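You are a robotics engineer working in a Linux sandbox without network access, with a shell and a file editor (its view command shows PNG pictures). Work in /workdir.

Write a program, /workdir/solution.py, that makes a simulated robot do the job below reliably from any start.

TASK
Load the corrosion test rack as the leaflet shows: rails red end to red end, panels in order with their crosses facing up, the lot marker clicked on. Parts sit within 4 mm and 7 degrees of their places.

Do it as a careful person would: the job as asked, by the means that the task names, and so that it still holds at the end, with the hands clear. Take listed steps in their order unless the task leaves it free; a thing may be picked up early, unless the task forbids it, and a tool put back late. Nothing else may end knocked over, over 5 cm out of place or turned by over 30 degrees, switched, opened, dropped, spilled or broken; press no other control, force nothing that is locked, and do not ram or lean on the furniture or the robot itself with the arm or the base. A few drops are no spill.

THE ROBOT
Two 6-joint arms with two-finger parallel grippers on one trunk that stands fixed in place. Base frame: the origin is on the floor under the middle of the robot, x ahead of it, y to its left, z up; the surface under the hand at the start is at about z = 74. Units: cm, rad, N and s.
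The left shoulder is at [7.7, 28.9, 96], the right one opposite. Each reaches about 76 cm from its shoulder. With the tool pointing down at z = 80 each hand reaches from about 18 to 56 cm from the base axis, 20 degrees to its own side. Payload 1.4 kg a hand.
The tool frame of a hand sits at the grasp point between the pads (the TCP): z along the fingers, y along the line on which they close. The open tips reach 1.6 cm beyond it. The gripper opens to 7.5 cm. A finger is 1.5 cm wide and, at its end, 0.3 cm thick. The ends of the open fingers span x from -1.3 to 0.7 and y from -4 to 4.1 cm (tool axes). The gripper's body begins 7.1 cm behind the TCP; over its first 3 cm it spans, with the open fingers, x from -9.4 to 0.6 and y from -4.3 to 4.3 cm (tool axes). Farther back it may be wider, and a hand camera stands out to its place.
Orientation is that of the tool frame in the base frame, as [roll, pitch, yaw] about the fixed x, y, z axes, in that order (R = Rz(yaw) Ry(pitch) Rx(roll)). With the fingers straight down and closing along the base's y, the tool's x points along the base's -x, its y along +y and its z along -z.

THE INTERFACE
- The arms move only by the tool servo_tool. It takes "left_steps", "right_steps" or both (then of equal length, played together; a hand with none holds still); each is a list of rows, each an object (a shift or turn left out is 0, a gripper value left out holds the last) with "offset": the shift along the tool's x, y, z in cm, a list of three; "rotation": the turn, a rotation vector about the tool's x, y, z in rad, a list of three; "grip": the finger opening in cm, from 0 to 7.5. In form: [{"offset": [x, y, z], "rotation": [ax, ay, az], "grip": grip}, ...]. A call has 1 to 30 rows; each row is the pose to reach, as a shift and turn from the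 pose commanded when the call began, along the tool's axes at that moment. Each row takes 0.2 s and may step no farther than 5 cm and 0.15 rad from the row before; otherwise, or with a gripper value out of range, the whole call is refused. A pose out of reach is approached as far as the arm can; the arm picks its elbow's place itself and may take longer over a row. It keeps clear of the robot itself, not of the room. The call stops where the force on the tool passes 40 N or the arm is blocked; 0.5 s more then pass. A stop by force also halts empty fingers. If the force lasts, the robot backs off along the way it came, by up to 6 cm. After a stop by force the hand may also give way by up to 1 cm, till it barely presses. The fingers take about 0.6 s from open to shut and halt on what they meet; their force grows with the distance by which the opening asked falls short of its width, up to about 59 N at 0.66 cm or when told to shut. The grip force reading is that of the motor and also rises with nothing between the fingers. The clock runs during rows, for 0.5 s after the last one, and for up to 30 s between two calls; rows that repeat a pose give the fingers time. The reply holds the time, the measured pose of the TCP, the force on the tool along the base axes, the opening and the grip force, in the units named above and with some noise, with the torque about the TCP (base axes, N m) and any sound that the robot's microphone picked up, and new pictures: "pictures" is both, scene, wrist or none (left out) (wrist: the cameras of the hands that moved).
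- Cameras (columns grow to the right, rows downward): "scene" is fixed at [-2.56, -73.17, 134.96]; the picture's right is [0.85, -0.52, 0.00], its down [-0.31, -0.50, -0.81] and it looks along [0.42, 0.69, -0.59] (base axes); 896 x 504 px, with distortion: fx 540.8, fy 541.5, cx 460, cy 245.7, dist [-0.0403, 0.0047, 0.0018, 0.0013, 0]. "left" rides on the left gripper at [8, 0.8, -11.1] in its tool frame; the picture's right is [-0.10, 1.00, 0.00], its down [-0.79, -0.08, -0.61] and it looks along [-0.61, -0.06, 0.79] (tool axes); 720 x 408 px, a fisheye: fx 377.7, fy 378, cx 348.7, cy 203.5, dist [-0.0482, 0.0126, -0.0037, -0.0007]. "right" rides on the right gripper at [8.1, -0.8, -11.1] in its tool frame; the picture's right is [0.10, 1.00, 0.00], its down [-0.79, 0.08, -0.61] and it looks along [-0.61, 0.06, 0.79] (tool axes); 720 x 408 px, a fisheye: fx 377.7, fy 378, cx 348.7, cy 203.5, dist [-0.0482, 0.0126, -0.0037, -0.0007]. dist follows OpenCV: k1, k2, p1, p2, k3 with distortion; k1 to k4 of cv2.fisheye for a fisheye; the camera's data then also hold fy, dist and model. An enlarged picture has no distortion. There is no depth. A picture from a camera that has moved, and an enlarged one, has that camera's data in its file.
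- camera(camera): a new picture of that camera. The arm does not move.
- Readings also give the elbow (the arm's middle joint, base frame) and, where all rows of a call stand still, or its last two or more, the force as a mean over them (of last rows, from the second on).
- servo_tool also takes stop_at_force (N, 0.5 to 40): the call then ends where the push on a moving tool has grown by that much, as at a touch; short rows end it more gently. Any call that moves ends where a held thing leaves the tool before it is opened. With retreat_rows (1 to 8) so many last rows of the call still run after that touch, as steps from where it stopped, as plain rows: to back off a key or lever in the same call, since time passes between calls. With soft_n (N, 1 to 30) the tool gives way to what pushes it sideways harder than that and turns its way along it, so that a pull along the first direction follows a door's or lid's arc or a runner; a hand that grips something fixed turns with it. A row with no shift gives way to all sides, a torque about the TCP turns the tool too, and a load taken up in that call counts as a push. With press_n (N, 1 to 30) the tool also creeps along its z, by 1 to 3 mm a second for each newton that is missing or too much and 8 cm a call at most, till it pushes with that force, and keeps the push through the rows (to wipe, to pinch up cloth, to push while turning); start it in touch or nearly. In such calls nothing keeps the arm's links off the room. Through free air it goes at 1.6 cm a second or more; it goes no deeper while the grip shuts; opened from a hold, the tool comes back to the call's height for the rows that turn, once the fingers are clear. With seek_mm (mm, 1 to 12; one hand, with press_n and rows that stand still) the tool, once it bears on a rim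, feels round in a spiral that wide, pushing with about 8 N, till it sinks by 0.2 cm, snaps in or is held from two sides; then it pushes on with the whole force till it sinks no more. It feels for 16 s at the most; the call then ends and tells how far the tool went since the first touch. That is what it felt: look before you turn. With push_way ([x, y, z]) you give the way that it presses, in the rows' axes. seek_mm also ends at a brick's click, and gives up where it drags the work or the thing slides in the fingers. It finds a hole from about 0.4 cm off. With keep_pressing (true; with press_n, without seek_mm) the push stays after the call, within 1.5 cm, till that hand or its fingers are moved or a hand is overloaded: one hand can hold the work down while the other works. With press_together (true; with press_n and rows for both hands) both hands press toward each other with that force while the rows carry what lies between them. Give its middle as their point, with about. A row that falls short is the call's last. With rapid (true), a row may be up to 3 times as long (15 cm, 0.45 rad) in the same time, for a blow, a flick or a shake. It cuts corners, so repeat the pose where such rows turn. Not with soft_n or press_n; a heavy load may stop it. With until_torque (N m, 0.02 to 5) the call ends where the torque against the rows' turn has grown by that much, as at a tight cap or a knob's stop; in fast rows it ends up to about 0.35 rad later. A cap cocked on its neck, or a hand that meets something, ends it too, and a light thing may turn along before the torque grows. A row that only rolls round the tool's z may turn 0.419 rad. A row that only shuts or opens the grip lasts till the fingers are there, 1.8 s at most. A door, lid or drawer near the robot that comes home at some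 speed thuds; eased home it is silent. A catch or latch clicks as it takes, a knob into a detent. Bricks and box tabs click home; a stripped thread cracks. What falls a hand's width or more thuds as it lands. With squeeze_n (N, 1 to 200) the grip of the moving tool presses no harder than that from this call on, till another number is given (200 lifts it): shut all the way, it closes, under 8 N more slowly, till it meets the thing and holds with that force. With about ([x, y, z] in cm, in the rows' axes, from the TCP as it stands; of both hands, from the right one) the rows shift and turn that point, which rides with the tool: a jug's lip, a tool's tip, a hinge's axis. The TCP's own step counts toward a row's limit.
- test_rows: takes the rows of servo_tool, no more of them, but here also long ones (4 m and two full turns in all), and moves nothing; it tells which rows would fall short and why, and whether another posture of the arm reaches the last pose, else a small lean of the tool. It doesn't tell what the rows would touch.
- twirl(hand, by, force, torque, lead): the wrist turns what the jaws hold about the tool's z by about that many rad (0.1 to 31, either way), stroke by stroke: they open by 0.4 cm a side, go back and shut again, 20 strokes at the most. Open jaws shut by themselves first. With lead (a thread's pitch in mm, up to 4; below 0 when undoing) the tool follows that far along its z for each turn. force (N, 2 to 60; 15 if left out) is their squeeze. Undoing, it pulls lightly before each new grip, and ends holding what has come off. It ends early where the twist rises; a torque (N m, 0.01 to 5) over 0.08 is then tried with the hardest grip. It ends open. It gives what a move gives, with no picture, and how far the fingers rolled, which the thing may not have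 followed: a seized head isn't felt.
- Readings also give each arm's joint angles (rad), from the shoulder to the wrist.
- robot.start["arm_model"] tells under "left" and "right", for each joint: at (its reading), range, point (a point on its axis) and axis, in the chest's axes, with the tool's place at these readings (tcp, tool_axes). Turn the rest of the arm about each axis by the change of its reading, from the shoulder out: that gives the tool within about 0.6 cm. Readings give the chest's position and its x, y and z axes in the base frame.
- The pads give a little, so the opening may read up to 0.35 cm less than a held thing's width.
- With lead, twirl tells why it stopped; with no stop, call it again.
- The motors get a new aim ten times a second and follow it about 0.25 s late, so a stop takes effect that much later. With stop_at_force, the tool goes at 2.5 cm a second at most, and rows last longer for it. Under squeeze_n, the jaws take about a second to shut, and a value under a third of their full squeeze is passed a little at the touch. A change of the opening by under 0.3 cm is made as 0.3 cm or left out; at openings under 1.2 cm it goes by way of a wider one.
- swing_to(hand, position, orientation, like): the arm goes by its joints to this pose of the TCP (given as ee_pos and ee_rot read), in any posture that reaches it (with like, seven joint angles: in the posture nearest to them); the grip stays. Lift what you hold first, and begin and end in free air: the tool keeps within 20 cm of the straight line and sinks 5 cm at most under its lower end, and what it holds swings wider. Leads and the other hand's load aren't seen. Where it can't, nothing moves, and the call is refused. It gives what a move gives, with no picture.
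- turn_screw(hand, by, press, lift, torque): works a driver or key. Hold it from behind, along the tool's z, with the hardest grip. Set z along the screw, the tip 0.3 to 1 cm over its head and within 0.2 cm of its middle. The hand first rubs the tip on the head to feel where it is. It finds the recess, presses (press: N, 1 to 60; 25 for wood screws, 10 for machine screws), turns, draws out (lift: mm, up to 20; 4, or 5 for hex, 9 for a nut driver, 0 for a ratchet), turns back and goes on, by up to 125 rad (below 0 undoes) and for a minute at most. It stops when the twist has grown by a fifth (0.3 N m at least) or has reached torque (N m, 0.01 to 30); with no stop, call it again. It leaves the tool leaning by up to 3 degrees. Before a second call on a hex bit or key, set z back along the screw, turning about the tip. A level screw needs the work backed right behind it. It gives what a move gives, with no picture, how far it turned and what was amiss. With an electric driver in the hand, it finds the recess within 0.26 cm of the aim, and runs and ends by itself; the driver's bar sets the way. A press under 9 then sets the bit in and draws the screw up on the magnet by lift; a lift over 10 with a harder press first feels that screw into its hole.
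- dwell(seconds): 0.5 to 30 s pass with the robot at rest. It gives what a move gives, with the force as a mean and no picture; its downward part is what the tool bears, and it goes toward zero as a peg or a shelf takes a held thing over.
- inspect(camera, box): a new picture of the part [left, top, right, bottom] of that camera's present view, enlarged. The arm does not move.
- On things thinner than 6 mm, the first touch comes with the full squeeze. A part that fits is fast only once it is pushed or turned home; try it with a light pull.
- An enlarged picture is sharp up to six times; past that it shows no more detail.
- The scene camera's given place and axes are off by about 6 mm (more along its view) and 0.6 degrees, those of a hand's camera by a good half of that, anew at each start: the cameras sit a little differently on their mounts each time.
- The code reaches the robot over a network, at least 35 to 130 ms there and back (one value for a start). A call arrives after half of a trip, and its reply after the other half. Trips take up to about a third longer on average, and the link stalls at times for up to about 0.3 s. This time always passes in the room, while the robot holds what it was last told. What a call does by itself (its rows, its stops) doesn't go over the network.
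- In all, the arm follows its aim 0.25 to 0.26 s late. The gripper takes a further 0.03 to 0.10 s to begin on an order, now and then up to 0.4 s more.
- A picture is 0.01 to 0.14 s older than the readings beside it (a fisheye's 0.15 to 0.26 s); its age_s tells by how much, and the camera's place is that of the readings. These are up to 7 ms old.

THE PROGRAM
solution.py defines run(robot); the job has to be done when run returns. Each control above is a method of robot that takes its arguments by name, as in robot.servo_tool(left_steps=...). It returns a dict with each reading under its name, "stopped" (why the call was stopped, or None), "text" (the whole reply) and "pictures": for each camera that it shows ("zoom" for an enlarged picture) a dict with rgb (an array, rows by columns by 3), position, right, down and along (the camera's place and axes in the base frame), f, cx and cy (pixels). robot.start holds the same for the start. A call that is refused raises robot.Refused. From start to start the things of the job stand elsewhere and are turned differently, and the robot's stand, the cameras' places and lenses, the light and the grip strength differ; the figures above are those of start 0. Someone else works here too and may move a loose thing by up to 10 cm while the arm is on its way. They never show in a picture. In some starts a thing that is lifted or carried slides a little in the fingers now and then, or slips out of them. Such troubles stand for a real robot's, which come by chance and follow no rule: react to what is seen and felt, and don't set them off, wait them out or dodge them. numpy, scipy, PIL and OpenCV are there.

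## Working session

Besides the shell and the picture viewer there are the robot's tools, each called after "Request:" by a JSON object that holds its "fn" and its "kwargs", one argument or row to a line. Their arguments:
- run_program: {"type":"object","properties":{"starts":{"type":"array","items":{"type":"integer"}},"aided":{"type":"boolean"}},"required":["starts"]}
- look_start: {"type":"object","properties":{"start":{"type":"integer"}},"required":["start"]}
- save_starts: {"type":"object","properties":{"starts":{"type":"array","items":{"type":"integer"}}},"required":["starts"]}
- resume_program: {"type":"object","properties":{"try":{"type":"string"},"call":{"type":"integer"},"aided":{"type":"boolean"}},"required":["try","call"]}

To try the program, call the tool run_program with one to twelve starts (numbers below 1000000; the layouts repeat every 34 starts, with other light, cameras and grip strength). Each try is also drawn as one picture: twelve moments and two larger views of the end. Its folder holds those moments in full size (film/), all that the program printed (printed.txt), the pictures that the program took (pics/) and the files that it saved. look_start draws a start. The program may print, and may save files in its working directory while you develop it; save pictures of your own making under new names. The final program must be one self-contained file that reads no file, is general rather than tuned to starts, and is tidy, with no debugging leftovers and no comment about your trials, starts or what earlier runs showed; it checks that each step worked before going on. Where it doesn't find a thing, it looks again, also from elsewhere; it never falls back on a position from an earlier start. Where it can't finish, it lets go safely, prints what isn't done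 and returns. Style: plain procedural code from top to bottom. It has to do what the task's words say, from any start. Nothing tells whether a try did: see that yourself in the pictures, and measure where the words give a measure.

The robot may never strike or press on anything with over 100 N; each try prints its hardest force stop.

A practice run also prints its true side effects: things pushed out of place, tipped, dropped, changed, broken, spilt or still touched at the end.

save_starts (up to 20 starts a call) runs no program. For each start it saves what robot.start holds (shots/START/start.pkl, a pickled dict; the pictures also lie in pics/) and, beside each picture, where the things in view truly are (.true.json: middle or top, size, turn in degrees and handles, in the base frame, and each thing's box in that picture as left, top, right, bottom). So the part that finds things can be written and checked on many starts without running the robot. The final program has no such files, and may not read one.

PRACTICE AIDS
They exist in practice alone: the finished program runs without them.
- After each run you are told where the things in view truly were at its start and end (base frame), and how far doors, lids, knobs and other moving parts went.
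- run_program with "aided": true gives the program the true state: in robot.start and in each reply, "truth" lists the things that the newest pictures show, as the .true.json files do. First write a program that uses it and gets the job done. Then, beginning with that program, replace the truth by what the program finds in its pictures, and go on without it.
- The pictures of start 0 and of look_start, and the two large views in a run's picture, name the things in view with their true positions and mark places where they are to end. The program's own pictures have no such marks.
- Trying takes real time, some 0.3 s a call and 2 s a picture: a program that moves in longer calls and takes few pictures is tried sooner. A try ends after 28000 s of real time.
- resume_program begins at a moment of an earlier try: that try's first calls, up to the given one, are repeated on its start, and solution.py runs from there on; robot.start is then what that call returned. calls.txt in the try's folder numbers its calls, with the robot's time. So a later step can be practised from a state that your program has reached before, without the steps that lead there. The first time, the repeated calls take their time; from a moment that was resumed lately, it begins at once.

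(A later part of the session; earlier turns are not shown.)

```bash
cd /workdir && cat dev/hs.py; cat dev/t18.py; sed -n '1,236p' src/50_vision.py
```

```text
# replay of the two-view hold checks
exec(open('/workdir/dev/lib.py').read())
cv2.setNumThreads(1)
num=lambda s:[float(x) for x in re.findall(r'-?\d+\.\d*(?:e-?\d+)?',s)]
def accuracy(n):pass
def cases(pat):
    out=[]
    for f in sorted(glob.glob('/workdir/runs/%s/log.txt'%pat)):
        L=open(f).read().split('\n');snaps=[];hand=None
        for i,l in enumerate(L):
            w=l.split()
            if len(w)>2 and w[1]=='snap':snaps.append((int(w[2]),w[3],w[4]))
            if len(w)>3 and w[1]=='STEP':hand=w[5] if w[2] in('first','second') else w[4]
            if len(w)>2 and w[1]=='hold' and w[-1]=='2':
                own=[n for n,t,c in snaps if c==hand and t=='look'][-1];rest=[x for x in L[i:i+150] if 'SETBACK' in x or 'STEP' in x or 'peck' in x]
                out.append(dict(dir=f[:-7],own=own,zoom=snaps[-1][0],name=' '.join(w[2:4]) if w[2] in('first','second') else w[2],old=num(l[l.index('['):])[:6],ok=not rest or 'STEP' in rest[0]))
    return out
def view_of(f):
    d=pickle.load(open(f,'rb'))
    ARMS.clear();ARMS.update(d['arms']);THINGS.clear();STATE['setbacks']=0
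    for k,t in d['things'].items():THINGS[k]=dict(t,shape=shape(t['kind']))
    v=d['view'];v['rgb']=cv2.imdecode(d['png'],1);v.update(smooth=cv2.GaussianBlur(v['rgb'].astype(np.float32),(0,0),.7),maps={},robot=robot_bodies())
    return v
def load_case(c):
    TINTS.clear()
    for l in open(c['dir']+'log.txt'):
        if ' tint ' in l:TINTS[l.split()[2]]=[float(x) for x in l[l.index('[')+1:l.index(']')].split()]
    return [view_of(c['dir']+'s%03d.pkl'%n) for n in(c['own'],c['zoom'])]
def slip(t,pose=None): return change_of(np.eye(4),inv(tool_pose(t['hand']))@(t['pose'] if pose is None else pose)@t['grasp'])*[1,1,1,57,57,57]
exec(open('/workdir/dev/hs.py').read())
R=sum((pickle.load(open('/workdir/my/hs%d.pkl'%k,'rb')) for k in(0,1)),[]);ims=[]
def log(*a):print(*[round(float(x),2) if isinstance(x,(float,np.floating)) else x for x in a])
for a in sys.argv[1:]:
    run,z=a.split(':');c=[c for c in R if run+'/' in c['dir'] and c['zoom']==int(z)][0];print(a)
    views=load_case(c);t=THINGS[c['name']];check_hold(c['name'],views)
    im=draw(views[1],[t],(255,0,255));old=tool_pose(t['hand'])@frame(c['old'][:3],np.array(c['old'][3:])/57)@inv(t['grasp'])
    for u in project(views[1],visible_edges(views[1],[dict(t,pose=old)])[0]):cv2.circle(im,(int(u[0]),int(u[1])),2,(0,255,0),-1)
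    p=project(views[1],middle_of(t)[None])[0].astype(int);h=im.shape[0]//3;im=np.pad(im,((h,h),(h,h),(0,0)))[p[1]:p[1]+2*h,p[0]:p[0]+2*h]
    ims.append(cv2.resize(im,(400,400),interpolation=cv2.INTER_AREA))
cv2.imwrite('my/m.png',np.hstack(ims))


# ---------------------------------------------------------------- fitting the model to pictures

def given_pose(picture):
    left, _, right = np.linalg.svd(np.array([picture['right'], picture['down'], picture['along']]).T)
    pose = frame(picture['position'])
    pose[:3, :3] = left @ right
    return pose


def robot_bodies():
    """The robot as it hides things from a camera."""
    bodies = [dict(name='robot', shape=shape('chest'), pose=np.eye(4), camera='')]
    for hand in HANDS:
        tool, opening = tool_pose(hand), ARMS[hand]['opening']
        bodies.append(dict(name=hand + ' fingers', shape=shape('fingers', round(opening, 2)), pose=tool, camera=hand))
        bodies.append(dict(name='robot', shape=shape('palm', round(opening, 1)), pose=tool, camera=hand))
        joints = [arm_axis(hand) - 10 * Z, *forward(hand, solve(hand, tool)[0])[1][:4], apply(tool, [(-TOOL_OFFSET, 0, -12)])[0]]
        for a, b, length, radius in zip(joints, joints[1:], (10, 26, 25, 7, 5), (5, 5, 4.5, 4.5, 3.5)):
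            way = unit(b - a)
            pose = from_axes(unit(np.cross(way, (1, 2, 3))), way, a)
            bodies.append(dict(name='robot', shape=shape('link', length, radius), pose=pose, camera=hand))
    return bodies


def make_view(camera, picture, pose):
    rgb = np.ascontiguousarray(picture['rgb'])
    zoomed = not picture.get('model')
    return dict(camera=camera, rgb=rgb, smooth=cv2.GaussianBlur(rgb.astype(np.float32), (0, 0), 0.7), size=np.array(rgb.shape[1::-1]),
                focal=np.array([picture['f'], picture.get('fy', picture['f'])]),
                centre=np.array([picture['cx'], picture['cy']]) - 0.5 * zoomed,
                dist=np.zeros(5) if zoomed else np.array(picture['dist'], float),
                fisheye=picture.get('model') == 'fisheye', pose=pose, given=given_pose(picture), robot=robot_bodies(), maps={}, located=False)


def project(view, points):
    """The pixels of points; those that the lens cannot show land far outside the picture."""
    x, y, z = np.moveaxis((points - view['pose'][:3, 3]) @ view['pose'][:3, :3], -1, 0)
    k, radius = view['dist'], np.maximum(np.hypot(x, y), 1e-9)
    angle = np.arctan2(radius, z)
    if view['fisheye']:
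        scale = angle * np.polyval([*k[::-1], 1], angle ** 2) / radius
        x, y = x * scale, y * scale
    else:
        x, y = x / np.maximum(z, 1e-3), y / np.maximum(z, 1e-3)
        r2 = x * x + y * y
        scale = np.polyval([k[4], k[1], k[0], 1], r2)
        x, y = x * scale + 2 * k[2] * x * y + k[3] * (r2 + 2 * x * x), y * scale + k[2] * (r2 + 2 * y * y) + 2 * k[3] * x * y
    pixels = np.stack([x, y], -1) * view['focal'] + view['centre']
    pixels[angle > (0.9 if k.any() and not view['fisheye'] else 1.3)] = -1e4
    return pixels


def rays_of(view, pixels):
    flat = (np.asarray(pixels, float) - view['centre']) / view['focal']
    undistort = cv2.fisheye.undistortPoints if view['fisheye'] else cv2.undistortPoints
    flat = undistort(flat.reshape(-1, 1, 2), np.eye(3), view['dist'])[:, 0]
    return unit(np.column_stack([flat, np.ones(len(flat))])) @ view['pose'][:3, :3].T


def inside(view, pixels, rim=3):
    return ((pixels > rim) & (pixels < view['size'] - 1 - rim)).all(-1)


def sample(image, pixels):
    columns = np.clip(np.rint(pixels[..., 0]), 0, image.shape[1] - 1).astype(int)
    return image[np.clip(np.rint(pixels[..., 1]), 0, image.shape[0] - 1).astype(int), columns]


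def cast(origin, rays, bodies):
    """For each ray the first hit: its depth, the normal and paint there, and the number of the body."""
    depth, normal = np.full(len(rays), 1e9), np.zeros((len(rays), 3))
    paint, owner = np.full(len(rays), '', 'U6'), np.full(len(rays), -1)
    for number, body in enumerate(bodies):
        turn = body['pose'][:3, :3]
        start, ways = (origin - body['pose'][:3, 3]) @ turn, rays @ turn
        for solid in body['shape']['solids']:
            middle, planes = solid['middle'] - start, solid['planes']
            along = ways @ middle
            near = np.nonzero((middle @ middle - along * along < solid['radius'] ** 2) & (along > -solid['radius']))[0]
            if len(near):
                slope = ways[near] @ planes[:, :3].T
                cross = -(planes[:, 3] + planes[:, :3] @ start) / np.where(np.abs(slope) < 1e-9, 1e-9, slope)
                entry = np.where(slope <= -1e-9, cross, -1e9)
                face, entry = entry.argmax(1), entry.max(1)
                hit = (entry < np.where(slope > -1e-9, cross, 1e9).min(1)) & (entry > 0) & (entry < depth[near])
                near = near[hit]
                depth[near], normal[near], paint[near], owner[near] = entry[hit], planes[face[hit], :3] @ turn.T, solid['paint'], number
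    return depth, normal, paint, owner


def scene_of(view, movers=()):
    """All bodies in a view, beginning with the movers."""
    names = [body['name'] for body in movers]
    return list(movers) + [body for body in list(THINGS.values()) + view['robot'] if body['name'] not in names]


def visible_edges(view, movers):
    """Points on the movers' edges that show in a view, the edges' normals in the picture, and their owners."""
    origin, bodies, focal = view['pose'][:3, 3], scene_of(view, movers), view['focal'][0]
    points = np.vstack([apply(body['pose'], body['shape']['points']) for body in movers])
    ways = np.vstack([body['shape']['ways'] @ body['pose'][:3, :3].T for body in movers])
    owners = np.concatenate([np.full(len(body['shape']['points']), k) for k, body in enumerate(movers)])
    rays, depth = unit(points - origin), norm(points - origin, axis=1)
    aside = np.cross(rays, ways)
    keep = np.nonzero(inside(view, project(view, points)) & (norm(aside, axis=1) > 0.15))[0]
    if len(keep) > 2500:
        keep = keep[RANDOM.uniform(size=len(keep)) < np.maximum(focal / depth[keep] / 15, 2500 / len(keep))]
    keep = keep[cast(origin, rays[keep], bodies)[0] > depth[keep] - 0.03]
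    a, b = (cast(origin, unit(rays[keep] + s * unit(aside[keep]) / focal), bodies) for s in (1.5, -1.5))
    differs = (a[2] != b[2]) | ((a[1] * b[1]).sum(1) < 0.85) | (np.abs(a[0] - b[0]) > 0.5 + depth[keep] * 15 / focal)
    keep = keep[differs & (np.minimum(a[0], b[0]) > depth[keep] * (1 - 8 / focal) - 0.1)]
    along = unit(project(view, points[keep] + 0.01 * ways[keep]) - project(view, points[keep]))
    return points[keep], along[:, ::-1] * [-1, 1], owners[keep]


def edge_map(view, blur):
    """How near each pixel is to an edge, for twelve directions of the edge's normal."""
    if blur not in view['maps']:
        light = np.log(cv2.GaussianBlur(view['smooth'], (0, 0), max(0.5, blur / 4)) + 40)
        gx, gy = cv2.Sobel(light, cv2.CV_32F, 1, 0) / 8, cv2.Sobel(light, cv2.CV_32F, 0, 1) / 8
        xx, xy, yy = (np.einsum('ijk,ijk->ij', a, b) for a, b in ((gx, gx), (gx, gy), (gy, gy)))
        shrink, layers = max(1, int(blur // 2)), []
        if shrink > 2:
            xx, xy, yy = (cv2.resize(a, None, fx=0.5, fy=0.5, interpolation=cv2.INTER_AREA) for a in (xx, xy, yy))
        for angle in np.arange(12) * np.pi / 12:
            across = (xx + yy) / 2 + (xx - yy) * float(np.cos(2 * angle) / 2) + xy * float(np.sin(2 * angle))
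            edge = np.maximum(np.sqrt(np.abs(across)) - 2.5 * np.sqrt(np.abs(xx + yy - across)), 0) ** 2
            edge = cv2.resize(edge / (edge + 0.0004), (view['size'] // shrink).tolist(), interpolation=cv2.INTER_AREA)
            layers.append(cv2.convertScaleAbs(cv2.GaussianBlur(edge, (0, 0), blur / shrink), alpha=255))
        view['maps'][blur] = np.array(layers)
    return view['maps'][blur]


def edge_score(view, blur, pixels, normals):
    layers = edge_map(view, blur)
    limit = np.array(layers.shape[:0:-1], np.float32)
    cells = np.clip((pixels + 0.5) * (limit / view['size']).astype(np.float32), 0, limit - 1).astype(np.int16)
    return layers[np.rint(np.arctan2(normals[..., 1], normals[..., 0]) * 12 / np.pi).astype(int) % 12, cells[..., 1], cells[..., 0]]


def edge_peaks(view, pixels, normals, reach):
    """Along each normal: where the picture's edges lie, and how clear they are."""
    steps, profile = np.arange(-reach - 2, reach + 3), 0
    for aside in range(-2, 3):
        spots = ((pixels + aside * normals[:, ::-1] * [-1, 1])[:, None] + steps[:, None] * normals[:, None]).astype(np.float32)
        profile = profile + cv2.remap(view['smooth'], spots, None, cv2.INTER_LINEAR, borderMode=cv2.BORDER_REPLICATE) / 5
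    slope = norm(profile[:, 2:] - profile[:, :-2], axis=2)
    before, here, after = slope[:, :-2], slope[:, 1:-1], slope[:, 2:]
    contrast, peak = (here / (profile[:, 2:-2].mean(2) + 40)) ** 2, (here > before) & (here >= after)
    places = steps[2:-2] + peak * 0.5 * (before - after) / np.minimum(before - 2 * here + after, -1e-6)
    return places, peak * contrast / (contrast + 0.0036)


def washed_out(view, pixels):
    """Which pixels lie where the picture is too bright to show anything."""
    if 'white' not in view['maps']:
        view['maps']['white'] = cv2.erode(view['smooth'].min(-1), np.ones((3, 3))) > 243
    return sample(view['maps']['white'], pixels)


def pixel_motion(view, points, pivot):
    """The pixels of points, and how they move with a shift and a turn about the pivot."""
    pixels = project(view, points)
    by_shift = np.stack([(project(view, points + 1e-3 * axis) - pixels) / 1e-3 for axis in (X, Y, Z)], -1)
    return pixels, np.concatenate([by_shift, np.cross((points - pivot)[:, None], by_shift)], -1)


def about(pivot, change):
    return moved(frame(pivot), change) @ frame(-pivot)


def coarse_search(view, points, normals, pivot, doubt):
    """The likeliest change within the doubt, from random tries on ever sharper edge maps."""
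    some = RANDOM.permutation(len(points))[:400]
    pixels, motion = (values.astype(np.float32) for values in pixel_motion(view, points[some], pivot))
    across = np.einsum('ni,nij->nj', normals[some], motion)
    spread = np.sqrt(np.einsum('ni,ij,nj->n', across, doubt, across).mean())
    tries = RANDOM.multivariate_normal(np.zeros(6), doubt, int(np.clip(250 * spread, 500, 5000)))
    tries[0] = 0
    for blur in (12, 8, 5, 3, 2):
        if blur < max(0.8 * spread, 2.5):
            scores = in_parts(lambda part: edge_score(view, blur, pixels + np.tensordot(part, motion, (1, 2)), normals[some]).mean(1),
                              tries.astype(np.float32))
            best = tries[np.argsort(-scores * (1 - 0.004 * np.einsum('ni,ij,nj->n', tries, inv(doubt), tries)))[:40]]
            near = inv(across.T @ across / len(some) / (0.35 * blur) ** 2 + 4 * inv(doubt))
            tries = np.vstack([best, np.repeat(best, 40, 0) + RANDOM.multivariate_normal(np.zeros(6), (near + near.T) / 2, 1600)])
    return tries[0]


def settle(seen, count, pivot, doubt, change):
    """Draws a change to the nearest edges. Gives it with the edges found for each of the movers, and the doubt that is left."""
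    for width in (3, 2, 1.4, 1):
        terms = []
        for view, points, normals, owners in seen:
            pixels, motion = pixel_motion(view, apply(about(pivot, change), points), pivot + change[:3])
            reach = width * (1 if view['dist'].any() else np.sqrt(width))
            terms.append((np.einsum('ni,nij->nj', normals, motion), *edge_peaks(view, pixels, normals, int(3 * reach + 1)), reach, owners))
        step = np.zeros(6)
        for _ in range(4):
            normal, found = 15 * inv(doubt), np.zeros(count)
            pull = -normal @ change
            for across, places, clarity, reach, owners in terms:
                match = clarity * np.exp(-0.5 * ((places - (across @ step)[:, None]) / reach) ** 2)
                total = match.sum(1)
                normal = normal + across.T * (total / (total + 0.2)) @ across
                pull = pull + across.T @ ((match * places).sum(1) / (total + 0.2))
                found += np.bincount(owners, match.max(1), count)
            step = np.linalg.solve(normal, pull)
        change = change + step
    return change, found, 15 * inv(normal)


def fit(views, movers, pivot, doubt):
    """The motion that lays the movers' edges on those in the views.

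    Also gives, for each mover, the share of its edges that were found and how many points showed,
    and the doubt (a covariance of shift and turn about the pivot) that is left."""
    seen = [(view, *visible_edges(view, movers)) for view in views]
    seen = [entry for entry in seen if len(entry[1]) > 5]
    if not seen:
        return np.eye(4), np.zeros(len(movers)), np.zeros(len(movers)), doubt
    leads = sorted({0, int(np.argmax([len(entry[1]) for entry in seen]))})
    results = [settle(seen, len(movers), pivot, doubt, coarse_search(*seen[lead][:3], pivot, doubt)) for lead in leads]
    change, found, left = max(results, key=lambda result: result[1].sum())
    motion = about(pivot, change)
    counts = sum(np.bincount(owners, 1 - 0.8 * washed_out(view, project(view, apply(motion, points))), len(movers))
                 for view, points, _, owners in seen)
    return motion, np.minimum(found / np.maximum(counts, 1), 1), counts, left


def doubt_of(shifts, turns, axes=np.eye(4)):
    """A covariance of shift and turn, from deviations along the axes of a pose."""
    turn = np.kron(np.eye(2), axes[:3, :3])
    return turn @ np.diag(np.concatenate([shifts * np.ones(3), turns * np.ones(3)]) ** 2) @ turn.T
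```

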